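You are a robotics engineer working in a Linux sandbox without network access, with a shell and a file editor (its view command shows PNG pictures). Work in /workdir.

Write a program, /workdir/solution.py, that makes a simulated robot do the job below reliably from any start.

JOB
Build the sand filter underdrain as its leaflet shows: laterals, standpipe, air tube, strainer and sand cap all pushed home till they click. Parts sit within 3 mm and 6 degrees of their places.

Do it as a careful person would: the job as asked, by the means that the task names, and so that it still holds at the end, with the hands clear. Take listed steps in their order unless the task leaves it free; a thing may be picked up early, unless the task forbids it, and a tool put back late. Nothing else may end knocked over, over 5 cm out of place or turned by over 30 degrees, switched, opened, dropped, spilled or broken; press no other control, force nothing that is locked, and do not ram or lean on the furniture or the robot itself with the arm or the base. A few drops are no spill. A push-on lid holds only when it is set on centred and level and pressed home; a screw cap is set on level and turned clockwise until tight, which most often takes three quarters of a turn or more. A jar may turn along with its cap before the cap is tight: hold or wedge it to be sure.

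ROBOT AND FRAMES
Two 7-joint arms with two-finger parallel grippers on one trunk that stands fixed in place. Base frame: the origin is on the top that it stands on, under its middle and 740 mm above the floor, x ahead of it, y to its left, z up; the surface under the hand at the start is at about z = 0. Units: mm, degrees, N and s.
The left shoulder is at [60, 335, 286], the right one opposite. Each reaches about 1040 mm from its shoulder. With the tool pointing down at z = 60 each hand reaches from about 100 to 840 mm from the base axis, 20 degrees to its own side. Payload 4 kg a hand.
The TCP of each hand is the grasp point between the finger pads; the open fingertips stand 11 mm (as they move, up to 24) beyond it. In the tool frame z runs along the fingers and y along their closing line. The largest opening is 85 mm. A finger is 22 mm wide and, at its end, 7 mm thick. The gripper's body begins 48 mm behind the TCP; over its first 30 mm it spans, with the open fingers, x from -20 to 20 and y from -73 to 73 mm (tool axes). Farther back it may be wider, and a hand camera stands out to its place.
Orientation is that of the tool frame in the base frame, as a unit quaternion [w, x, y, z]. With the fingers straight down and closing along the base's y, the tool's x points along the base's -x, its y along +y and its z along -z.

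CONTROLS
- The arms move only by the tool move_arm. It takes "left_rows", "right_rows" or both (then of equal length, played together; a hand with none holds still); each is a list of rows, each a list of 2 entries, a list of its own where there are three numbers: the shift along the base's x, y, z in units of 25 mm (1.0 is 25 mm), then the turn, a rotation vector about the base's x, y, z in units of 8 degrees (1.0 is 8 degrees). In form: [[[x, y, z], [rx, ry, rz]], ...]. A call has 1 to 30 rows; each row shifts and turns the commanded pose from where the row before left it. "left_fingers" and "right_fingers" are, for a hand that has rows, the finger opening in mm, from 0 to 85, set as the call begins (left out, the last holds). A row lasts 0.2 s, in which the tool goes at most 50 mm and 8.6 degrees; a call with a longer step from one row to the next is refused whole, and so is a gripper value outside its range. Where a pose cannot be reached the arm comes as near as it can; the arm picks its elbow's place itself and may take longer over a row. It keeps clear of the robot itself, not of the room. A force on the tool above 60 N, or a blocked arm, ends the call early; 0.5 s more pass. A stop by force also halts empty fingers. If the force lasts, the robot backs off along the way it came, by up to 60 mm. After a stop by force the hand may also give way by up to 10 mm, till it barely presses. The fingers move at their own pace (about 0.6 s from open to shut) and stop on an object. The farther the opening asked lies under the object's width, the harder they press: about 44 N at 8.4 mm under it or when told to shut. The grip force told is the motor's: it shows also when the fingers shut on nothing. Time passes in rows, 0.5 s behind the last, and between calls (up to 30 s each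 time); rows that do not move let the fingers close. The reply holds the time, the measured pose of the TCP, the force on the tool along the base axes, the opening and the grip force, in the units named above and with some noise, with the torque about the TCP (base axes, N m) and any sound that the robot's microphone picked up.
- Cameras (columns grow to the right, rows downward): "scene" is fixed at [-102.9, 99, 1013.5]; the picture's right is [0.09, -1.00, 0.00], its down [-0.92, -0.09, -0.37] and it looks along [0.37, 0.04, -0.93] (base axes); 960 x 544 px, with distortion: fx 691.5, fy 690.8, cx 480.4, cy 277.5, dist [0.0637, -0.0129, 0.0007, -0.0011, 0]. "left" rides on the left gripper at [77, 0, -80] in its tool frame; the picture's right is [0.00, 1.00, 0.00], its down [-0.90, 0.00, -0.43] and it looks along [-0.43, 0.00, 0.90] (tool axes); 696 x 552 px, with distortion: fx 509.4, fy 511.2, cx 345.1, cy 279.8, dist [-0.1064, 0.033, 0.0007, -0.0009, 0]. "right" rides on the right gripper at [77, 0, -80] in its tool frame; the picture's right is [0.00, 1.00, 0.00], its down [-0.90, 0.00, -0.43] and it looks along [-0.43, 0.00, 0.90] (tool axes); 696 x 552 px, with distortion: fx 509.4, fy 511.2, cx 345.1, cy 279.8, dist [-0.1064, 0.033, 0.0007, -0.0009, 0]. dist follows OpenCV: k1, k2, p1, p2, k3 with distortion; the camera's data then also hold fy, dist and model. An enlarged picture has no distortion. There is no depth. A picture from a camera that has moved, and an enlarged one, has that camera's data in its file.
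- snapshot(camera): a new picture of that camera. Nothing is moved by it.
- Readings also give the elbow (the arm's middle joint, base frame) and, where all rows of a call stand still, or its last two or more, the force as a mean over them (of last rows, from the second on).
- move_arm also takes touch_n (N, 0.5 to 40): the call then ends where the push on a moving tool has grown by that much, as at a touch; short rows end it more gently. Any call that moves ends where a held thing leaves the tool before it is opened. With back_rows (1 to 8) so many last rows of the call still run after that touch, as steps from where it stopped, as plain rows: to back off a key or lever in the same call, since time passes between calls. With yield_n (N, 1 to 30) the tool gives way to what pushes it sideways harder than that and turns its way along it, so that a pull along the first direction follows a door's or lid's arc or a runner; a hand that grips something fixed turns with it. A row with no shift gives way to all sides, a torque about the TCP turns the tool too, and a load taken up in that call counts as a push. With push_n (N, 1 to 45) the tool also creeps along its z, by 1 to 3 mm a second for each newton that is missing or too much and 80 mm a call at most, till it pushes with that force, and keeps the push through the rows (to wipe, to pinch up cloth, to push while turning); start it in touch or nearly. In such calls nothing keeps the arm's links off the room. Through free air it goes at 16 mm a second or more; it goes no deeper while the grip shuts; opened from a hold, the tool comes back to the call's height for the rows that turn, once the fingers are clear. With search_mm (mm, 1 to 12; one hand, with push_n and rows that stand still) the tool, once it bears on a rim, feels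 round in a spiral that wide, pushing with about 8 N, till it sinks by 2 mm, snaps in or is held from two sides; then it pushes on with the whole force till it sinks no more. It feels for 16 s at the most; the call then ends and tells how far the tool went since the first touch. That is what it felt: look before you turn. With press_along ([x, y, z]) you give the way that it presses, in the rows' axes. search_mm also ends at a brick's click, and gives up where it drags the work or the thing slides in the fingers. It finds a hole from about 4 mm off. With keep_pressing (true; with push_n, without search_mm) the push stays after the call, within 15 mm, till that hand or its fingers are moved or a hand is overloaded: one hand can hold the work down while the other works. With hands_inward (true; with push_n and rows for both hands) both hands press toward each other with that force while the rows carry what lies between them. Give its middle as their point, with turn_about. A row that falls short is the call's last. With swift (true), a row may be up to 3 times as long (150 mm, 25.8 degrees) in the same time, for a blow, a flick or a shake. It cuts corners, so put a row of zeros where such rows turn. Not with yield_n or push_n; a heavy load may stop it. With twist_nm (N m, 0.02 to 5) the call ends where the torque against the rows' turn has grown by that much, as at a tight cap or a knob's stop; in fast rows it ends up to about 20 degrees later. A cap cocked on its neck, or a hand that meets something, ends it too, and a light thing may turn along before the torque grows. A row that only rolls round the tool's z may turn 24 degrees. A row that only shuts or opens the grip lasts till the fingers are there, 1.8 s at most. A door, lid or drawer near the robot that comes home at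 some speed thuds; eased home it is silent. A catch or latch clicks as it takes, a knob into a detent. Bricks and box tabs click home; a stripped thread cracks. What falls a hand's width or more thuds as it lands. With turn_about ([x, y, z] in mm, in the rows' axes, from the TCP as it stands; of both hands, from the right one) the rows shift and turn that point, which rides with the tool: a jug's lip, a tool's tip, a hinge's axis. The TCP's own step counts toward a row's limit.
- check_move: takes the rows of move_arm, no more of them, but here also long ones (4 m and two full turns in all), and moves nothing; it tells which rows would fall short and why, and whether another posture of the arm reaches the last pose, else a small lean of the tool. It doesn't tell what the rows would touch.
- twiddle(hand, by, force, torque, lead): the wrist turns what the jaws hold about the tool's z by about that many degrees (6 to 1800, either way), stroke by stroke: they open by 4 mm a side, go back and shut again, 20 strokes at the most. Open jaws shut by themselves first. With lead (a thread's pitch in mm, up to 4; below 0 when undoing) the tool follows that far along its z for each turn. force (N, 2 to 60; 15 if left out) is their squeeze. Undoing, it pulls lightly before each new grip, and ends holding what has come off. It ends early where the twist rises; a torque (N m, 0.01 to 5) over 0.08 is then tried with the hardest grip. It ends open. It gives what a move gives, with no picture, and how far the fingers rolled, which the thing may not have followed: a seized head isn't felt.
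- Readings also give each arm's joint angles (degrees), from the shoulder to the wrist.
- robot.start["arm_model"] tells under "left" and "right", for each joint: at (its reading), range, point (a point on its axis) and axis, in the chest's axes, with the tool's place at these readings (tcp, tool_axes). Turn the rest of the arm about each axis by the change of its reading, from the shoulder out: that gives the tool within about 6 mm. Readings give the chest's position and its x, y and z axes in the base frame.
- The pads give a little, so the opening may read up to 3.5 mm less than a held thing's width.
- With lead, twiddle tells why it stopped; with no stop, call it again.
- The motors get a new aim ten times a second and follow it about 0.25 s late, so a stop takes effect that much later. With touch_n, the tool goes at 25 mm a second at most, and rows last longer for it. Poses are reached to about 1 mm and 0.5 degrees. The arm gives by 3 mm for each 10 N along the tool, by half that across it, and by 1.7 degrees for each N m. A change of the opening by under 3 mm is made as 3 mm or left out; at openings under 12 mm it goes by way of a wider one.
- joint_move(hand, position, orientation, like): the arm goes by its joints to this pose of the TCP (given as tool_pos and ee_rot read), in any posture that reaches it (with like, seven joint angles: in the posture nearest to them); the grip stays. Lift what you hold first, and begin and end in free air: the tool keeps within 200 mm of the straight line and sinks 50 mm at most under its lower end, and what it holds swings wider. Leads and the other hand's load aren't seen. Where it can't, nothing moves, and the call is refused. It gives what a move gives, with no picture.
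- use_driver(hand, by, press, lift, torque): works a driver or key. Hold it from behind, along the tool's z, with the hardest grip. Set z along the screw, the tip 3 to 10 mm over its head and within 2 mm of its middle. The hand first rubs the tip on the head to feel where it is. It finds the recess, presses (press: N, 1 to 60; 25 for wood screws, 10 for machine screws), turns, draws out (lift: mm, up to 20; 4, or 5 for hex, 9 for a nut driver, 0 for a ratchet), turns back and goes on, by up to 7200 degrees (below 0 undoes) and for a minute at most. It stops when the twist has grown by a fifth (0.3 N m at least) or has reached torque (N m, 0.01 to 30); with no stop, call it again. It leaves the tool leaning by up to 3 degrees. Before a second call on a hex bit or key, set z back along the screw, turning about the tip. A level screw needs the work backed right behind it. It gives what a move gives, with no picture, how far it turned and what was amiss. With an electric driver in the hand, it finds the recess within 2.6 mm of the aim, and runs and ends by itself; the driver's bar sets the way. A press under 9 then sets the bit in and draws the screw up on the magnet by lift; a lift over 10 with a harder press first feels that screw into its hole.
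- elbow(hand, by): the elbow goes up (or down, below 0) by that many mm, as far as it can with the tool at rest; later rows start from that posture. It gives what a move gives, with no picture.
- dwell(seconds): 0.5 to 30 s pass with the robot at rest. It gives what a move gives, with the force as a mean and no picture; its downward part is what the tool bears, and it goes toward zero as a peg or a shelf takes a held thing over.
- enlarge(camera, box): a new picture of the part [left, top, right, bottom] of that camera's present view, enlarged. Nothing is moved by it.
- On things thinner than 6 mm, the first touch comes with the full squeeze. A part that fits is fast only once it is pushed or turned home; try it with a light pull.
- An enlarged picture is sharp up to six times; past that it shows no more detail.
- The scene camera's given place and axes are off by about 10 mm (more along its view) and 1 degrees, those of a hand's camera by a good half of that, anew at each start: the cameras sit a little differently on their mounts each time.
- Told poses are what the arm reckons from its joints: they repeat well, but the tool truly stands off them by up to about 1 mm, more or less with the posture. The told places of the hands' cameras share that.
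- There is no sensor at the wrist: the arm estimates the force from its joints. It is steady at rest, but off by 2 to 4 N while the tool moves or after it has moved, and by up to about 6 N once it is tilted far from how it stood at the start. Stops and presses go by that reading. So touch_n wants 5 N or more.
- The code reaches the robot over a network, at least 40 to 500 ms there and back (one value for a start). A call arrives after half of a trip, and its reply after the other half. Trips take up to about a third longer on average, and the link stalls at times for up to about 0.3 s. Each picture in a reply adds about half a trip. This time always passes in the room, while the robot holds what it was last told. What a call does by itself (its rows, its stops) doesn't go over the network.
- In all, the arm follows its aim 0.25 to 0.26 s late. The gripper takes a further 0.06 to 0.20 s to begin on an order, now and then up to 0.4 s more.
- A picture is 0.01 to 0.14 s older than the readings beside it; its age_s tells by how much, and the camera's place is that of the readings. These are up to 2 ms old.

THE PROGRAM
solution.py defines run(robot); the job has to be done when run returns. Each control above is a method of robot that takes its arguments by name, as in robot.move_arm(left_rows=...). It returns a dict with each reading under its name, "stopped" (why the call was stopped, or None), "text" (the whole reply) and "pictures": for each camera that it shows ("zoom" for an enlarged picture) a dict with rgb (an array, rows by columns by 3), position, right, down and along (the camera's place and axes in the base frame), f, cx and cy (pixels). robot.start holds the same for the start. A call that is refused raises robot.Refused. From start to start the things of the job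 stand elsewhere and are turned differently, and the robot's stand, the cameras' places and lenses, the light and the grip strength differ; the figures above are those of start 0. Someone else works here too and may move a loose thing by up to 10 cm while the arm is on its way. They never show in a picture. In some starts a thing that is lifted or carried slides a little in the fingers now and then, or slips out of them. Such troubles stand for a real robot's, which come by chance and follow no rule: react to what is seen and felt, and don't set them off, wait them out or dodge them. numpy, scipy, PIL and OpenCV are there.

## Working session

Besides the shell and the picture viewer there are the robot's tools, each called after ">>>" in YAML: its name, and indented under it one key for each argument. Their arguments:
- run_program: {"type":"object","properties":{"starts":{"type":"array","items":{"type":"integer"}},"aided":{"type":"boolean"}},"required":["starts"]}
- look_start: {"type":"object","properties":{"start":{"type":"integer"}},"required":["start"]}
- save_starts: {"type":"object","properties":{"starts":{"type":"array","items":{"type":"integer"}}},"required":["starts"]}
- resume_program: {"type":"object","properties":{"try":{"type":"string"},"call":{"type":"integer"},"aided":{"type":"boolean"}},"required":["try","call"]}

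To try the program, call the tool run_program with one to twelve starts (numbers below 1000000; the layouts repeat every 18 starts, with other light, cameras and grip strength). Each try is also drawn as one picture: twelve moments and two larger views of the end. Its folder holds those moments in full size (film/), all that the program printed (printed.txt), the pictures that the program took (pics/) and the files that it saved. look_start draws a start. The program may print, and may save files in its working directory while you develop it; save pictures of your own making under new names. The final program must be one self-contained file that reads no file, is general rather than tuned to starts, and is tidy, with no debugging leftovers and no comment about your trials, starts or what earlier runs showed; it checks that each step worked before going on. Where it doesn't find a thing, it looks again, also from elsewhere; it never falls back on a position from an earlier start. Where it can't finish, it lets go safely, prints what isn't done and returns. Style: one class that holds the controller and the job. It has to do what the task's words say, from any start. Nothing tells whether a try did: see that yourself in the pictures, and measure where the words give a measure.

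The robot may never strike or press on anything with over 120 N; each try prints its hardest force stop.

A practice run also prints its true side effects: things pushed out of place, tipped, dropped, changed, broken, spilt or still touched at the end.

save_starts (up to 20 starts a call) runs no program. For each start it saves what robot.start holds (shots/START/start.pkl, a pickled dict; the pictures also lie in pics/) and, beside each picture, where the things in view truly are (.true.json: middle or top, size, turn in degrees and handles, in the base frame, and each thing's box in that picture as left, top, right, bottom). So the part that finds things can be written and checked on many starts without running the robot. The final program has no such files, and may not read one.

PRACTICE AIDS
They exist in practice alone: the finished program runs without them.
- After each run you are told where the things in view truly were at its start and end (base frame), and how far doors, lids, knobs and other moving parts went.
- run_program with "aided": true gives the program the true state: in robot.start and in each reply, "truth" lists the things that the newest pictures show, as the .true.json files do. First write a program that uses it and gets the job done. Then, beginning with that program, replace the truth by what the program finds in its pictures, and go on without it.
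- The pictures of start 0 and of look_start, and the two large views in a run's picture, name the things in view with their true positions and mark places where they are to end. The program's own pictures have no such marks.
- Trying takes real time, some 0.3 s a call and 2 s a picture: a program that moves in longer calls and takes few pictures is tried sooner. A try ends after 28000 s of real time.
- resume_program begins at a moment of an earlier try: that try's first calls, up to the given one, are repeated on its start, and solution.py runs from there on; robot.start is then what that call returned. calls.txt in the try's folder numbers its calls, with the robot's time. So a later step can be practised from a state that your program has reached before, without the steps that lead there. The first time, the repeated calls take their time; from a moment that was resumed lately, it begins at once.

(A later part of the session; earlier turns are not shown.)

View /workdir/runs/017_start3/film.png

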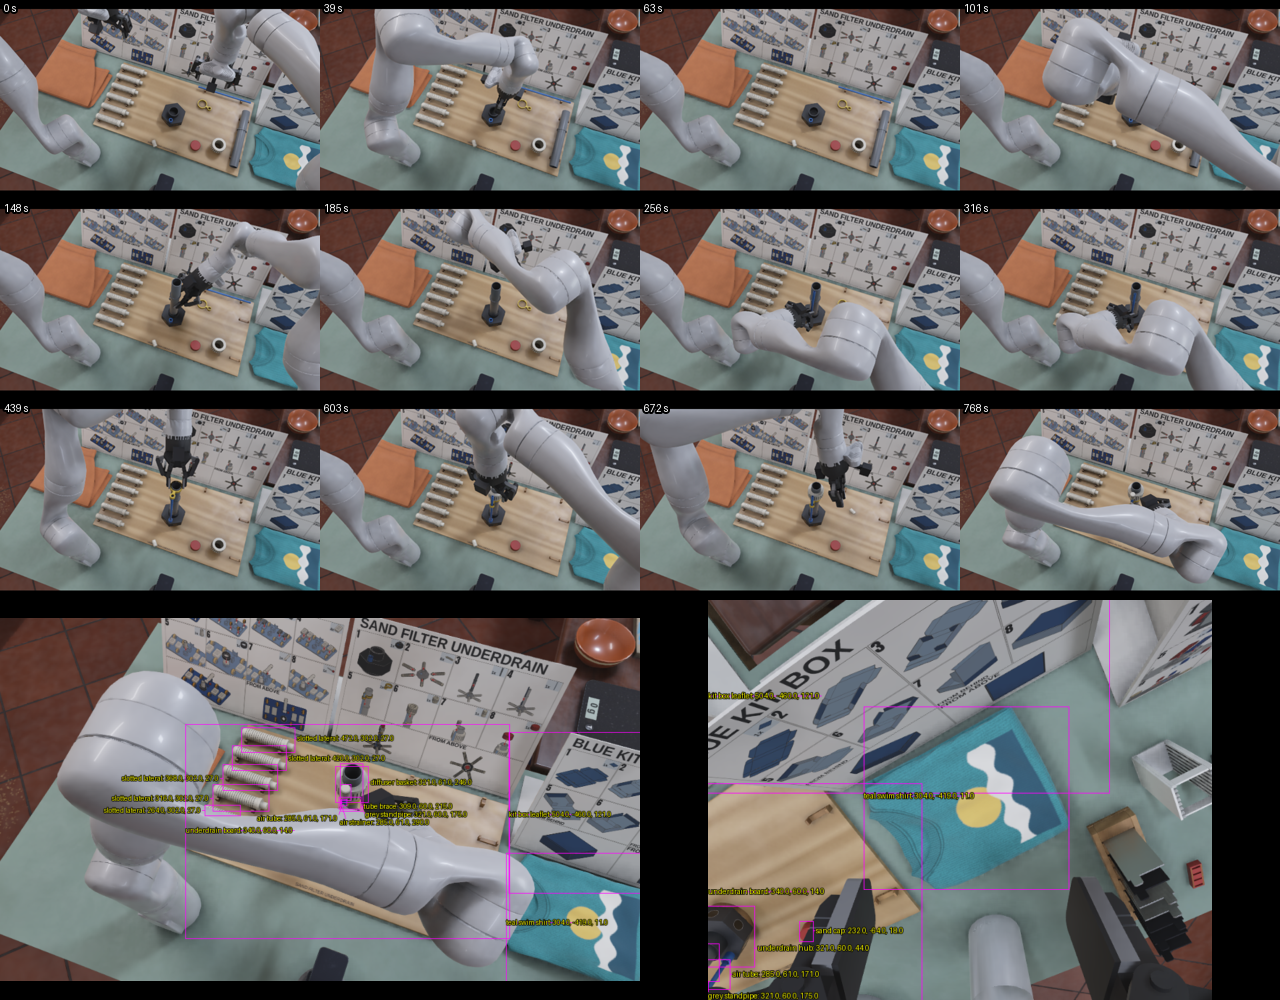

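```bash
cd /workdir; ls; wc -l src/*.py dev/*.py; cat dev/build.sh; cat src/00_head.py src/10_models.py src/20_class.py
```

```text
dev
pics
runs
shots
solution.py
src
src_v0
start0
   107 src/00_head.py
   176 src/10_models.py
    18 src/20_class.py
   318 src/30_arm.py
   211 src/40_sight.py
   199 src/45_find.py
   147 src/50_plan.py
   251 src/60_job.py
    64 dev/base.py
    67 dev/dims.py
    32 dev/fake.py
   105 dev/harness.py
    49 dev/kin.py
    10 dev/lay.py
  1427 dev/main.py
    15 dev/meas.py
    16 dev/meas2.py
    27 dev/meas3.py
    10 dev/mont.py
    44 dev/offl.py
    21 dev/p1.py
    29 dev/p2.py
    14 dev/t1.py
     5 dev/t2.py
    39 dev/t3.py
    27 dev/t4.py
    25 dev/t5.py
    16 dev/t6.py
    15 dev/t7.py
    36 dev/vis.py
    19 dev/world.py
  3539 total
#!/bin/bash
cd /workdir; cat src/[0-9]*.py > dev/main.py; python3 -c "import sys; sys.path.insert(0,'dev'); import main" && wc -l dev/main.py
"""Builds the sand filter underdrain in the order of its leaflet.

The parts are found with the hand cameras, by colour and by fitting their outlines to the
pictures. Grips and arm paths are chosen against a model of the table. Each part is measured
in the hand over its seat, slid in gently and then pushed till it clicks.
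Lengths are in mm, angles in degrees, forces in N; a pose is a 4 x 4 matrix.
"""
from types import SimpleNamespace as Record

import cv2
import numpy as np
from numpy.linalg import inv, norm
from scipy.ndimage import gaussian_filter1d
from scipy.optimize import least_squares
from scipy.sparse.csgraph import dijkstra
from scipy.spatial.distance import cdist
from scipy.spatial.transform import Rotation

X, Y, Z = np.eye(3)
OTHER = {"left": "right", "right": "left"}


def turn(axis, degrees):
    return Rotation.from_rotvec(np.multiply.outer(np.radians(degrees), axis)).as_matrix()


def frame(position=(0, 0, 0), rotation=np.eye(3)):
    position, rotation = np.asarray(position, float), np.asarray(rotation, float)
    pose = np.zeros(np.broadcast_shapes(position.shape[:-1], rotation.shape[:-2]) + (4, 4))
    pose[..., :3, :3], pose[..., :3, 3], pose[..., 3, 3] = rotation, position, 1
    return pose


def spin(axis, degrees):
    return frame(rotation=turn(axis, degrees))


def moved(pose, points):
    return points @ pose[..., :3, :3].swapaxes(-1, -2) + pose[..., None, :3, 3]


def unit(vectors):
    return vectors / np.maximum(norm(vectors, axis=-1, keepdims=True), 1e-9)


def screw(step):
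    """The pose for a step of three shifts and a rotation vector."""
    return frame(step[..., :3], Rotation.from_rotvec(step[..., 3:], degrees=True).as_matrix())


def between(start, goal):
    """The shift and the rotation vector from one pose to another."""
    twist = Rotation.from_matrix(goal[:3, :3] @ start[:3, :3].T)
    return np.r_[(goal - start)[:3, 3], twist.as_rotvec(degrees=True)]


def block(xs, ys, zs, pose=np.eye(4)):
    """A solid is its pose and (half sizes in x, y and z, corner radius, bore radius)."""
    spans = np.array([xs, ys, zs], float)
    return pose @ frame(spans.mean(1)), (*np.ptp(spans, axis=1) / 2, 0, 0)


def barrel(radius, low, high, bore=0, pose=np.eye(4)):
    return pose @ frame((0, 0, (low + high) / 2)), (radius, radius, (high - low) / 2, radius, bore)


def distance(solids, points, limit):
    """Signed distance from each point to the nearest solid, up to a limit."""
    flat = points.reshape(-1, 3)
    best = np.broadcast_to(limit, points.shape[:-1]).astype(float).ravel()
    columns = flat.T.copy()
    for pose, (a, b, h, corner, bore) in solids:
        extent = np.abs(pose[:3, :3]) @ (a, b, h)
        near = np.flatnonzero(np.abs(columns[2] - pose[2, 3]) < extent[2] + best.clip(0))
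        for k in (1, 0):
            near = near[np.abs(columns[k, near] - pose[k, 3]) < extent[k] + best[near].clip(0)]
        if len(near):
            x, y, z = np.abs((flat[near] - pose[:3, 3]) @ pose[:3, :3]).T
            u, v = x - a + corner, y - b + corner
            side = np.hypot(u.clip(0), v.clip(0)) + np.maximum(u, v).clip(None, 0) - corner
            if bore:
                side = np.maximum(side, bore - np.hypot(x, y))
            end = z - h
            gap = np.hypot(side.clip(0), end.clip(0)) + np.maximum(side, end).clip(None, 0)
            best[near] = np.minimum(best[near], gap)
    return best.reshape(points.shape[:-1])


def finger_reach(width):
    """How far the fingertips stand beyond the TCP at this opening."""
    return min(24.0, np.sqrt(57.15 ** 2 - (width / 2 - 4.9) ** 2) - 32)


def hand_balls(width, play=0):
    """The gripper as rows of (x, y, z, radius), from that opening to one wider by play."""
    tip, y = finger_reach(width), (width + play) / 2
    finger = [(x, y + 3.5, tip - z, 4) for x in (-8, 0, 8) for z in (3.2, 11, 20, 30)]
    finger += [(x, y + 9, tip - z, 5) for x in (-4, 4) for z in (11, 22, 33)]
    finger += [(x, y + out, tip - 49, 11) for x in (-8, 8) for out in (5, 19)]
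    finger += [(0, (y + 80) / 2, -58, 14), (0, 54, -80, 17)]
    finger += [(x, 11, -60, 13) for x in (-9, 9)] + [(0, 22, -84, 25)]
    body = [(0, 0, z, 46) for z in (-125, -160, -195)]
    body += [(-42, 0, -102, 28), (82, 0, -101, 25), (52, 0, -116, 22)]
    body += [(58, side, -155, 31) for side in (-26, 26)]
    return np.array(finger + [(x, -y, z, r) for x, y, z, r in finger] + body, float)


WRIST_TORQUE = 9000     # N mm that a wrist joint bears
UPPER_ARM_BALLS = 8
ARMS_APART = 15         # extra room between the two arms
FREE_AIR = 25           # room kept on the way from one place to another
STRIDE = np.array([25, 25, 30, 30, 35, 30, 60])
REST = {"left": (380, 640, 400), "right": (440, -480, 400)}
FINGER_PLAY = 14        # how much wider than a part the fingers open
HOVER = 8               # gap before a seat at which a part is lined up
HARDEST_PUSH, HOLDING_PUSH = 50, 38
JAM = 9                 # a push that a part does not need while it slides freely
OVERRUN = 8             # how far past home a push may go
RIM_WIDTH = 28          # opening at which the fingertips stand on the hub's ring
TUBE_OFFSET = 36        # from the standpipe's axis to the air tube's
BOARD_TOP = 9
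BOARD_HALF = np.array([165, 310])
FAINT_EDGE = 0.014      # relative change of brightness per step at an edge that barely shows
AT_TUBE = frame((-TUBE_OFFSET, 0, 0))
BRANCHES = range(30, 390, 60)

MIDDLE = (310, 85, BOARD_TOP)    # about where work lies in front of the robot
SLANTS = np.array([(a, b) for a in (0, -10, 10, -20, 20) for b in (0, -10, 10, -20, 20)])
VIEWPOINTS = [((270, 85, 0), (0, 0), 560), ((230, 260, 0), (0, 0), 520), ((230, -120, 0), (0, 0), 520),
              ((400, 85, 0), (0, 10), 480), ((120, 85, 0), (0, 20), 480), ((250, 480, 0), (0, 0), 520),
              ((250, -330, 0), (0, 0), 520)]
HUB_VIEWS = [(70, (-20, 0), (40, -30, 0)), (0, (0, 30), (0, 40, 0)), (-70, (20, 0), (-20, -40, 0))]
CELL = 2
CHART = np.moveaxis(np.mgrid[-60:620:CELL, -420:620:CELL, 25:26], 0, -1)[:, :, 0].astype(float)
CORNERS = np.array([(x, y, z) for x in (-1, 1) for y in (-1, 1) for z in (-1, 1)])
WHITE = [(-0.2, -0.06), (0.09, 0.25), (-0.25, 2)]

# The table and the robot's own stand, in the base frame.
STAND = [
    block((-900, 1500), (-1500, 1500), (-200, 0)),
    barrel(52, 0, 55), barrel(28, 50, 120), block((-115, 80), (-30, 30), (92, 120)),
    barrel(24, 0, 235, pose=frame((5, 0, 113), turn(Y, -12.4))),
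    barrel(28, 0, 700, pose=frame((-45, 0, 340), turn(Y, -4.8))),
    *[barrel(58, 0, 300, pose=frame((60, y, 0))) for y in (-332, 332)],
]

# What stands round the board, in its frame: leaflets behind it, clothes and a rack beside it.
SURROUNDINGS = [
    block((0, 500), (-320, 550), (0, 335), frame((180, 0, -BOARD_TOP), turn(Y, 36))),
    block((0, 500), (-730, -322), (0, 310), frame((73, 0, -BOARD_TOP), turn(Y, 36))),
    block((-200, 80), (-640, -335), (-BOARD_TOP, 14)),
    block((-200, 180), (325, 720), (-BOARD_TOP, 14)),
    block((-450, -100), (-900, -600), (-BOARD_TOP, 250)),
]


def upright(pose):
    """The nearest pose that stands level at the height of the board."""
    return frame((*pose[:2, 3], BOARD_TOP), turn(Z, np.degrees(np.arctan2(*pose[1::-1, 0]))))


def loop(corners):
    """The straight edges of a closed figure."""
    return list(zip(corners, np.roll(corners, -1, axis=0)))


def hub_lines():
    corners = turn(Z, np.arange(0, 360, 60)) @ (50.6 * X)
    mouth = turn(X, np.arange(0, 360, 30)) @ (8.8 * Y) + (44, 0, 30)
    lines = loop(corners + 13 * Z) + loop(corners + 46.3 * Z)
    return lines + [edge for a in BRANCHES for edge in loop(mouth @ turn(Z, -a))]


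def beside(leans, sinks, places, flip=0, penalty=0):
    """Grips from a part's side, as (penalty, pose of the fingertips); the first are the best.

    The hand leans back from the leading end. The pads' foremost corner lies at a place along
    the part, and sinks that far past its axis.
    """
    return [(penalty + 8 * i + 15 * j + 10 * k, frame((sink, 0, place), turn(Y, 90 + lean))
             @ frame(np.copysign(11, lean) * X, turn(Z, flip)))
            for i, lean in enumerate(leans) for j, sink in enumerate(sinks)
            for k, place in enumerate(places)]


def behind(leans, low, rolls=(0,), flips=(0,)):
    """Grips over a part's rear end, with the pads reaching down to that height on it."""
    return [(8 * i + 5 * j + 10 * k, spin(Z, roll) @ frame((-11 if lean == 90 else -3, 0, low),
             turn(Y, 90 + lean)) @ frame(-11 * X, turn(Z, flip)))
            for i, lean in enumerate(leans) for j, roll in enumerate(rolls)
            for k, flip in enumerate(flips)]


def describe(length, radius, colour, solids, turned=(), lines=(), stripes=(), rests=(0,),
             twins=(0,), raised=0, width=0, grips=(), turning_grips=(), seats=(), depth=0,
             clicks=True, grooves=0):
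    """A kind of part. Its origin is at the end that goes on first; z points to its other end.

    colour: ranges of log red/green, log blue/green and log green, against the board's wood.
    turned: round bodies as (place along x, corners of the section as radius and height).
    lines: straight edges. stripes: (radius, height) of the edges of marks round it.
    grooves: the width of dark lines on it that are to be overlooked.
    rests: the tilts in which it can rest. twins: turns in which it looks much the same.
    raised: how far above the table it may lie. width: what the fingers span.
    grips: those that it can be fitted with. turning_grips: others, to lay it over with.
    seats: its places in the hub's frame. depth: how far it slides from first touch to home.
    """
    return Record(**locals(), members=None)


KINDS = {
    "board": describe(
        0, 350, [(-0.07, 0.12), (-0.16, 0.08), (-0.8, 2)], raised=BOARD_TOP,
        lines=loop(np.array([(165, 310, 0), (-165, 310, 0), (-165, -310, 0), (165, -310, 0)])),
        solids=[block((-165, 165), (-310, 310), (-BOARD_TOP, 0)),
                barrel(47, 0, 10, 43, frame((-20, 0, 0))),
                *[block((-146, 150), (y - 4.5, y + 4.5), (0, 18)) for y in (207.5, 292)],
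                *[block((x - 5, x + 5), (-307, -257), (0, 18)) for x in (-102, 62)],
                *[block((140, 158), (y - 4, y + 4), (0, 18)) for y in (-255, -97)]]),
    "hub": describe(
        70, 51, [(-0.25, -0.07), (0.15, 0.4), (-2, -0.48)], twins=range(0, 360, 60),
        lines=hub_lines(),
        turned=[(0, [(21.5, 46.3), (21.5, 70), (17.9, 70), (16.4, 68.5), (16.4, 46.3)]),
                (-TUBE_OFFSET, [(8, 46.3), (8, 62.8), (5.5, 62.8), (4.2, 61.5), (4.2, 46.3)])],
        solids=[*[block((-25.3, 25.3), (-43.8, 43.8), (13, 46.3), spin(Z, a)) for a in (0, 60, 120)],
                barrel(42, 0, 20), barrel(21.5, 40, 70, 16.4), barrel(8, 40, 62.8, 4.2, AT_TUBE)]),
    "lateral": describe(
        124, 14, WHITE, rests=[90], twins=[0, 180], raised=4, grooves=1,
        turned=[(0, [(0, 0), (6.7, 0), (8, 1.3), (8, 14), (14, 14), (14, 20), (12.5, 20),
                     (12.5, 120), (9.5, 124), (0, 124)])],
        solids=[barrel(8, 0, 124), barrel(14, 14, 20), barrel(12.5, 14, 121)],
        width=25, grips=beside((45, 35, 55, 25), (14, 9), (60,)) + beside((12, 0, -15), (14, 9), (60,), penalty=110),
        seats=[spin(Z, a) @ frame((30, 0, 30), turn(Y, 90)) for a in BRANCHES], depth=14),
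    "standpipe": describe(
        240, 19.5, [(-0.24, -0.07), (0.19, 0.38), (-0.7, 0.15)], rests=[90], twins=[0, 180], raised=2.5,
        turned=[(0, [(13.5, 0), (14.8, 0), (16, 1.25), (16, 150), (19.5, 150), (19.5, 154),
                     (16, 154), (16, 238.75), (14.8, 240), (13.5, 240)])],
        solids=[barrel(16, 0, 240, 13.5), barrel(19.5, 150, 154)],
        width=32, grips=beside((45, 35, 25), (16, 11), (90,)),
        turning_grips=beside((0,), (11,), (130,)) + beside((0,), (11,), (130,), 180),
        seats=[frame(50 * Z)], depth=20),
    "air tube": describe(
        232, 5, [(-2, -0.28), (0.42, 2), (-1, 1)], rests=[90], raised=13,
        turned=[(0, [(0, 0), (3, 0), (4, 1), (4, 231), (3, 232), (0, 232)])],
        solids=[barrel(4, 0, 232)],
        width=8, grips=beside((45, 35, 55, 25, 10), (9, 3), (80,)),
        seats=[AT_TUBE @ frame(46 * Z)], depth=17),
    "brace": describe(
        12, 20.5, [(-0.18, 0.2), (-2, -0.28), (-1.5, 1)],
        turned=[(0, [(17.75, 0), (20.5, 0), (20.5, 12), (17.75, 12), (16.55, 10.8), (16.55, 1.2)]),
                (-TUBE_OFFSET, [(6.1, 0), (8.5, 0), (8.5, 12), (6.1, 12), (4.6, 10.5), (4.6, 1.5)])],
        solids=[barrel(20.5, 0, 12, 16.55), barrel(8.5, 0, 12, 4.6, AT_TUBE),
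                block((-30, -18), (-4, 4), (1, 11))],
        width=41, grips=behind((50,), 2, (180, 160, 200, 140, 220, 40, -40), (180, 0)),
        turning_grips=behind((90,), 2, (0, 30, -30), (0, 180)),
        seats=[frame(204 * Z)], depth=86, clicks=False),
    "basket": describe(
        50, 26.5, WHITE, rests=[0, 90, 180], twins=range(0, 360, 45),
        turned=[(0, [(18, 0), (21, 0), (21, 6), (26.5, 16), (26.5, 48.2), (25.5, 50), (16.65, 50),
                     (16.65, 1.4)])],
        solids=[barrel(21, 0, 50, 16.65), barrel(26.5, 13, 50, 16.65)],
        width=53, grips=behind((90, 70), 26) + beside((50, 40, 60), (16,), (35,)),
        turning_grips=beside((-50,), (16,), (33,), 180),
        seats=[frame(216 * Z)], depth=74, clicks=False),
    "strainer": describe(
        26, 8, WHITE, rests=[90, 0, 180], twins=[0, 180],
        stripes=[(8, z + edge) for z in (12.5, 15.5, 18.5, 21.5) for edge in (-0.25, 0.25)],
        turned=[(0, [(4.2, 12), (4.2, 1.2), (5.6, 0), (8, 0), (8, 24.5), (6.4, 26), (0, 26), (0, 12)])],
        solids=[barrel(8, 0, 26, 4.2), barrel(8, 12, 26)],
        width=16, grips=beside((45, 55, 35), (6,), (17,)) + behind((90,), 12),
        turning_grips=beside((-50,), (6,), (11,), 180),
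        seats=[AT_TUBE @ frame(266 * Z)], depth=12),
    "cap": describe(
        18, 20, [(0.24, 2), (0.04, 2), (-2, 1)], rests=[0, 180, 90], twins=[0, 180],
        turned=[(0, [(16.3, 14), (16.3, 1.3), (17.6, 0), (20, 0), (20, 16.5), (18.5, 18), (0, 18),
                     (0, 14)])],
        solids=[barrel(20, 0, 18, 16.3), barrel(20, 14, 18)],
        width=40, grips=behind((90, 70), 3) + beside((55,), (10,), (11,)),
        turning_grips=beside((-55,), (10,), (7,), 180),
        seats=[frame(276 * Z)], depth=14),
}

Trouble = RuntimeError
class Builder:
    """The controller and the job."""

    def __init__(self, robot):
        self.robot, self.now = robot, robot.start
        self.random = np.random.default_rng(0)
        self.clicked = False
        self.arms = {}
        for hand in OTHER:
            self.read_arm(hand)
        self.room = STAND + [block((80, 900), (-900, 900), (0, 200))]
        self.things = [Record(kind=kind, pose=None, grip=None, seat=None) for kind in (
            "board", "hub", *["lateral"] * 6, "standpipe", "air tube", "brace", "basket",
            "strainer", "cap")]
        self.board, self.hub = self.things[:2]
        self.hub.seat = np.eye(4)
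        self.hand = "right"
```

```bash
cd /workdir; cat src/30_arm.py
```

```text
    # ------------------------------------------------------------------ kinematics

    def read_arm(self, hand):
        """The joint axes of an arm with all its joints at zero."""
        model, chest = self.now["arm_model"][hand], np.array(self.now["chest position"])
        axes = Rotation.from_matrix(np.array(model["tool_axes"]).T).as_matrix()
        arm = self.arms[hand] = Record(
            axes=unit(np.array(model["axis"])), points=model["point"] + chest,
            tool=frame(model["tcp"] + chest, axes), limit=np.array(model["range"], float).T)
        arm.tool, arm.points, arm.axes = (
            v[0] for v in self.forward(hand, -np.array([model["at"]])))
        arm.shoulder = np.append(arm.points[0, :2], arm.points[1, 2])
        arm.lengths = np.diff([*arm.points[[1, 3, 5], 2], arm.tool[2, 3]])
        picture = self.now["pictures"][hand]
        arm.mount = inv(self.tool(hand)) @ self.camera_pose(picture)
        arm.correction, arm.load, arm.wood = np.eye(4), None, None

    def joints(self, hand):
        return np.array(self.now[hand + "_joint angles"], float)

    def tool(self, hand):
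        rotation = Rotation.from_quat(np.roll(self.now[hand + "_ee_rot"], -1))
        return frame(self.now[hand + "_tool_pos"], rotation.as_matrix())

    def forward(self, hand, postures):
        """Tool poses, points on the joint axes and those axes, for rows of joint angles."""
        arm = self.arms[hand]
        pose = np.tile(np.eye(4), (len(postures), 1, 1))
        points, axes = [], []
        for axis, point, angles in zip(arm.axes, arm.points, postures.T):
            axes.append(pose[:, :3, :3] @ axis)
            points.append(pose[:, :3, :3] @ point + pose[:, :3, 3])
            rotation = turn(axis, angles)
            pose = pose @ frame(point - rotation @ point, rotation)
        return pose @ arm.tool, np.stack(points, 1), np.stack(axes, 1)

    def follow(self, hand, postures, goals):
        """The nearest postures that reach the goals, and which of them are sound."""
        for _ in range(5):
            pose, points, axes = self.forward(hand, postures)
            twist = Rotation.from_matrix(goals[:, :3, :3] @ pose[:, :3, :3].swapaxes(1, 2))
            miss = np.c_[(goals - pose)[:, :3, 3] / 300, twist.as_rotvec()]
            rates = np.concatenate([np.cross(axes, pose[:, None, :3, 3] - points) / 300, axes], 2)
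            square = rates.swapaxes(1, 2) @ rates + 1e-4 * np.eye(6)
            step = (rates @ np.linalg.solve(square, miss[..., None]))[..., 0]
            step /= np.maximum(1, np.abs(step).max(1, keepdims=True) / 0.4)
            postures = postures + np.degrees(step)
        low, high = self.arms[hand].limit
        inside = ((postures > low + 5) & (postures < high - 5)).all(1)
        return postures, inside & (norm(miss, axis=1) < 0.003)

    def postures(self, hand, goals):
        """Postures for each goal, over the elbow's places: (the goals' indices, postures)."""
        arm = self.arms[hand]
        upper, fore, wrist = arm.lengths
        index, swivel, shoulder_side, wrist_side = (v.ravel() for v in np.meshgrid(
            np.arange(len(goals)), np.radians([-70, -45, -20, 0, 20, 45, 70]), [1, -1], [1, -1]))
        goals = goals[index]
        span = goals[:, :3, 3] - wrist * goals[:, :3, 2] - arm.shoulder
        length, ahead = norm(span, axis=1, keepdims=True), unit(span)
        along = (upper ** 2 - fore ** 2 + length ** 2) / (2 * length)
        aside = unit(np.cross(Z, ahead))
        out = np.cos(swivel)[:, None] * np.cross(ahead, aside) + np.sin(swivel)[:, None] * aside
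        elbow = along * ahead + np.sqrt((upper ** 2 - along ** 2).clip(1)) * out
        angles, rotation = [], np.tile(np.eye(3), (len(goals), 1, 1))
        for link, side in ((elbow, shoulder_side), (span - elbow, 1), (goals[:, :3, 2], wrist_side)):
            x, y, z = np.einsum("nji,nj->in", rotation, link)
            angles += list(np.degrees([np.arctan2(side * y, side * x),
                                       side * np.arctan2(np.hypot(x, y), z)]))
            rotation = rotation @ turn(Z, angles[-2]) @ turn(Y, angles[-1])
        rest = rotation.swapaxes(1, 2) @ goals[:, :3, :3] @ arm.tool[:3, :3].T
        angles.append(np.degrees(np.arctan2(rest[:, 1, 0], rest[:, 0, 0])))
        guess = np.array(angles).T * np.sign(arm.axes[:, 1] + arm.axes[:, 2])
        keep = ((guess > arm.limit[0]) & (guess < arm.limit[1])).all(1)
        if not keep.any():
            return index[keep], guess[keep]
        found, sound = self.follow(hand, guess[keep], goals[keep])
        return index[keep][sound], found[sound]

    def strength(self, hand, postures, directions):
        """The pushes along these directions that the wrist joints can bear."""
        pose, points, axes = self.forward(hand, postures)
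        levers = (np.cross(axes, pose[:, None, :3, 3] - points)[:, 4:] * directions[:, None]).sum(2)
        return WRIST_TORQUE / np.abs(levers).max(1).clip(1)

    def awkwardness(self, hand, postures):
        """A cost for nearness to joint limits and to singular postures."""
        low, high = self.arms[hand].limit
        limits = np.exp(-np.minimum(postures - low, high - postures) / 8).sum(-1)
        straight = np.exp(-(postures[..., [1, 3, 5]] / (10, 30, 15)) ** 2).sum(-1)
        flipped = (postures[..., [1, 5]] < 0).sum(-1)
        return 60 * limits + 30 * straight + 30 * flipped + 0.25 * np.abs(postures[..., 2])

    # ------------------------------------------------------------------ clearance

    def solids(self, without=None):
        """The room and all that stands in it."""
        return self.room + self.neighbours(without)

    def neighbours(self, thing):
        return [solid for other in self.things if other is not thing and other.pose is not None
                for solid in self.solids_of(other.kind, other.pose)]

    @staticmethod
    def solids_of(kind, pose):
        return [(pose @ local, size) for local, size in KINDS[kind].solids]

    @staticmethod
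    def part_balls(kind, pose):
        shape = KINDS[kind]
        count = int(np.ceil(shape.length / max(shape.radius, 10)))
        centres = np.outer((np.arange(count) + 0.5) * shape.length / count, Z)
        balls = np.c_[centres, np.full(count, shape.radius)]
        if kind == "brace":
            balls = np.r_[balls, [(-TUBE_OFFSET, 0, 6, 9)]]
        return np.c_[moved(pose, balls[:, :3]), balls[:, 3]]

    def carried_balls(self, hand):
        """The gripper as it is now, with what it holds, in the tool's frame."""
        balls, load = hand_balls(self.now[hand + "_width"]), self.arms[hand].load
        return balls if load is None else np.r_[balls, self.part_balls(load.kind, load.grip)]

    def arm_balls(self, hand, postures, carried):
        """Centres and radii of balls along the upper arm, the forearm, the wrist and the hand."""
        pose, points, _ = self.forward(hand, postures)
        shoulder = np.broadcast_to(self.arms[hand].shoulder, points[:, 3].shape)
        flange = pose[:, :3, 3] - 225 * pose[:, :3, 2]
        chain = [shoulder, points[:, 3], points[:, 5], flange]
        links = [np.linspace(a, b, n + 1, axis=1)[:, 1:]
                 for a, b, n in zip(chain, chain[1:], (UPPER_ARM_BALLS, 7, 2))]
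        centres = np.concatenate(links + [moved(pose, carried[:, :3])], 1)
        return centres, np.r_[[58] * UPPER_ARM_BALLS, [56] * 7, [48] * 2, carried[:, 3]]

    def gaps(self, hand, postures, carried, solids, other=None):
        """For each posture, the free space round each ball; other is the other arm's posture."""
        centres, radii = self.arm_balls(hand, postures, carried)
        gaps = distance(solids, centres, radii + 40) - radii
        other = self.joints(OTHER[hand]) if other is None else other
        others, sizes = self.arm_balls(OTHER[hand], other[None], self.carried_balls(OTHER[hand]))
        big = radii > 10
        apart = cdist(centres[:, big].reshape(-1, 3), others[0, sizes > 10]) - sizes[sizes > 10]
        apart = apart.min(1).reshape(len(postures), -1) - radii[big] - ARMS_APART
        gaps[:, big] = np.minimum(gaps[:, big], apart)
        beyond = slice(UPPER_ARM_BALLS + 7, None)
        shoulder = self.arms[hand].shoulder
        upper = unit(centres[:, :1] - shoulder)
        offset = centres[:, beyond] - shoulder
        along = (offset * upper).sum(2, keepdims=True).clip(0, self.arms[hand].lengths[0])
        own = norm(offset - along * upper, axis=2) - radii[beyond] - 60
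        gaps[:, beyond] = np.minimum(gaps[:, beyond], own)
        gaps[:, :3] = 40
        return gaps

    def stations(self, hand, paths, carried, solids, other=None):
        """Ways to take the tool along short paths of poses, from a posture at the first pose.

        Gives the indices of the paths that can be followed, the postures and their costs.
        """
        index, room = np.arange(len(paths)), np.zeros(len(paths))
        for k in range(paths.shape[1]):
            gaps = distance(solids, moved(paths[index, k], carried[:, :3]), carried[:, 3] + 20)
            gaps -= carried[:, 3]
            room[index] += 8 * np.exp(-gaps.clip(0) / 4).sum(1) / paths.shape[1]
            index = index[gaps.min(1, initial=1) > 0.5]
        nothing = index[:0], np.zeros((0, paths.shape[1], 7)), np.zeros(0)
        if not len(index):
            return nothing
        chosen, first = self.postures(hand, paths[index, 0])
        index, track = index[chosen], first[:, None]
        cost = room[index]
        for k in range(paths.shape[1]):
            if not len(index):
                return nothing
            posture, sound = self.follow(hand, track[:, -1], paths[index, k])
            gap = self.gaps(hand, posture, carried[carried[:, 3] > 20], solids, other).min(1)
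            swing = np.abs(posture - track[:, -1]).max(1)
            cost = cost + 0.3 * swing + (self.awkwardness(hand, posture)
                                         + 60 * np.exp(-gap.clip(0) / 12)) / paths.shape[1]
            keep = sound & (gap > 3) & (swing < 45)
            index, cost = index[keep], cost[keep]
            track = np.concatenate([track, posture[:, None]], 1)[keep]
        return index, track[:, 1:], cost

    @staticmethod
    def effort(starts, goals):
        """The cost of going by the joints from each start to each goal."""
        weights = np.array([1, 1, 0.8, 0.8, 0.6, 0.8, 0.4])
        return 0.35 * cdist(np.reshape(starts, (-1, 7)) * weights, np.reshape(goals, (-1, 7)) * weights)

    def route(self, hand, goal):
        """Postures that lead to the goal through free air, from a lazily checked road map."""
        solids, carried = self.solids(), self.carried_balls(hand)
        ends = np.array([self.joints(hand), goal])
        at_ends = self.gaps(hand, ends, carried, solids).min(1)

        def free(postures):
            needed = (at_ends - 2 + 0.7 * cdist(postures, ends)).min(1).clip(None, FREE_AIR)
            return self.gaps(hand, postures, carried, solids).min(1) > needed

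        def passable(a, b):
            return free(np.linspace(a, b, int(np.abs(a - b).max() / 2) + 2)).all()

        if passable(*ends):
            return [goal]
        low, high = self.arms[hand].limit
        for spread in (15, 35, 70):
            anchors = np.r_[ends, ends, ends]
            raised = frame(np.outer([50, 50, 120, 120, 220, 220], Z)) @ self.forward(hand, anchors)[0]
            anchors = np.r_[ends, self.follow(hand, anchors, raised)[0]]
            first, second = anchors[self.random.integers(len(anchors), size=(2, 250))]
            mixed = first + self.random.random((250, 1)) * (second - first)
            mixed += self.random.normal(size=(250, 7)) * spread * self.random.random((250, 1))
            nodes = np.r_[anchors[2:], mixed].clip(low + 8, high - 8)
            nodes = np.r_[ends, nodes[free(nodes)][:90]]
            lengths, checked = self.effort(nodes, nodes) + 4, set()
            for _ in range(250):
                before = dijkstra(lengths, indices=1, return_predecessors=True)[1]
                if before[0] < 0:
                    break
                path = [0]
                while path[-1] != 1:
                    path.append(before[path[-1]])
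                for a, b in zip(path, path[1:]):
                    if (a, b) not in checked and not passable(nodes[a], nodes[b]):
                        lengths[a, b] = lengths[b, a] = 0
                        lengths[[a, b]] *= 1.03
                        break
                    checked.add((a, b))
                else:
                    return list(nodes[path[1:]])
        raise Trouble(f"the {hand} arm finds no free way")

    # ------------------------------------------------------------------ motion

    def command(self, control, **arguments):
        """Calls a control and keeps its readings; gives the reason for a stop, if any."""
        self.now = getattr(self.robot, control)(**arguments)
        self.clicked = self.clicked or "snap" in str(self.now.get("heard"))
        return self.now["stopped"]

    def rows(self, hand, rows, fingers=None, **options):
        if fingers is not None:
            options[hand + "_fingers"] = float(np.clip(fingers, 0, 85))
        rows = (np.reshape(rows, (-1, 2, 3)) / [[25], [8]]).tolist()
        return self.command("move_arm", **{hand + "_rows": rows}, **options)

    def set_fingers(self, hand, width):
        self.rows(hand, np.zeros(6), fingers=width)

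    def slide(self, hand, goal, pace=25, **options):
        """Takes the tool straight to a pose, by at most pace mm a row."""
        step = between(self.tool(hand), goal)
        count = min(30, int(max(norm(step[:3]) / pace, norm(step[3:]) / 5)) + 1)
        return self.rows(hand, [step / count] * count, **options)

    def stride(self, hand, posture, splits=2):
        """One short move by the joints; a refused one is split up, and at last done straight."""
        start, pose = self.joints(hand), self.forward(hand, posture[None])[0][0]
        quaternion = np.roll(Rotation.from_matrix(pose[:3, :3]).as_quat(), 1)
        try:
            stopped = self.command("joint_move", hand=hand, position=pose[:3, 3].tolist(),
                                   orientation=quaternion.tolist(), like=posture.tolist())
        except self.robot.Refused:
            if splits:
                self.stride(hand, (start + posture) / 2, splits - 1)
                return self.stride(hand, posture, splits - 1)
            stopped = self.slide(hand, pose)
        if stopped:
            raise Trouble(f"the {hand} arm was stopped on its way: {stopped}")

    def travel(self, hand, goal):
        """Takes the arm to a posture, in strides short enough to stay on the planned way."""
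        for _ in range(4):
            if np.abs(goal - self.joints(hand)).max() < 1:
                return
            for corner in self.route(hand, goal):
                start = self.joints(hand)
                count = int((np.abs(corner - start) / STRIDE).max()) + 1
                for posture in np.linspace(start, corner, count + 1)[1:]:
                    self.stride(hand, posture)
                    astray = np.abs(posture - self.joints(hand)).max() > 20
                    if astray:
                        break
                if astray:
                    break
            else:
                return
        raise Trouble(f"the {hand} arm does not follow its way")

    def rest_posture(self, hand):
        """Where the arm waits, beside the board and above all that stands there."""
        goals = frame(REST[hand], turn(Z, np.arange(0, 360, 30)) @ turn(Y, 180))
        postures = self.postures(hand, goals)[1]
        cost = self.effort(self.joints(hand), postures)[0] + self.awkwardness(hand, postures)
        return postures[np.argmin(cost + 0.5 * np.abs(postures[:, [2, 4, 6]]).sum(1))]

    def rest(self, hand):
        if norm(self.tool(hand)[:3, 3] - REST[hand]) > 20:
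            self.travel(hand, self.rest_posture(hand))

    def aim_camera(self, hand, target, reach, headings, slants):
        """Points a hand's camera at a target from that far away, if it can.

        The headings are those of the picture's top; slants are tilts of the view about x and y.
        """
        views = np.array([turn(X, a) @ turn(Y, b) @ turn(Z, heading - 90) @ turn(X, 180)
                          for heading in headings for a, b in slants])
        cameras = frame(target - reach * views[:, :, 2], views)
        solids = self.solids()
        index, track, cost = self.stations(hand, (cameras @ inv(self.arms[hand].mount))[:, None],
                                           self.carried_balls(hand) + (0, 0, 0, 15), solids)
        if not len(index):
            return False
        slant = np.tile(norm(np.subtract(slants, slants[0]), axis=1), len(headings))
        cost += self.effort(self.joints(hand), track[:, 0])[0] + 2 * slant[index]
        self.travel(hand, track[np.argmin(cost), 0])
        return True
```

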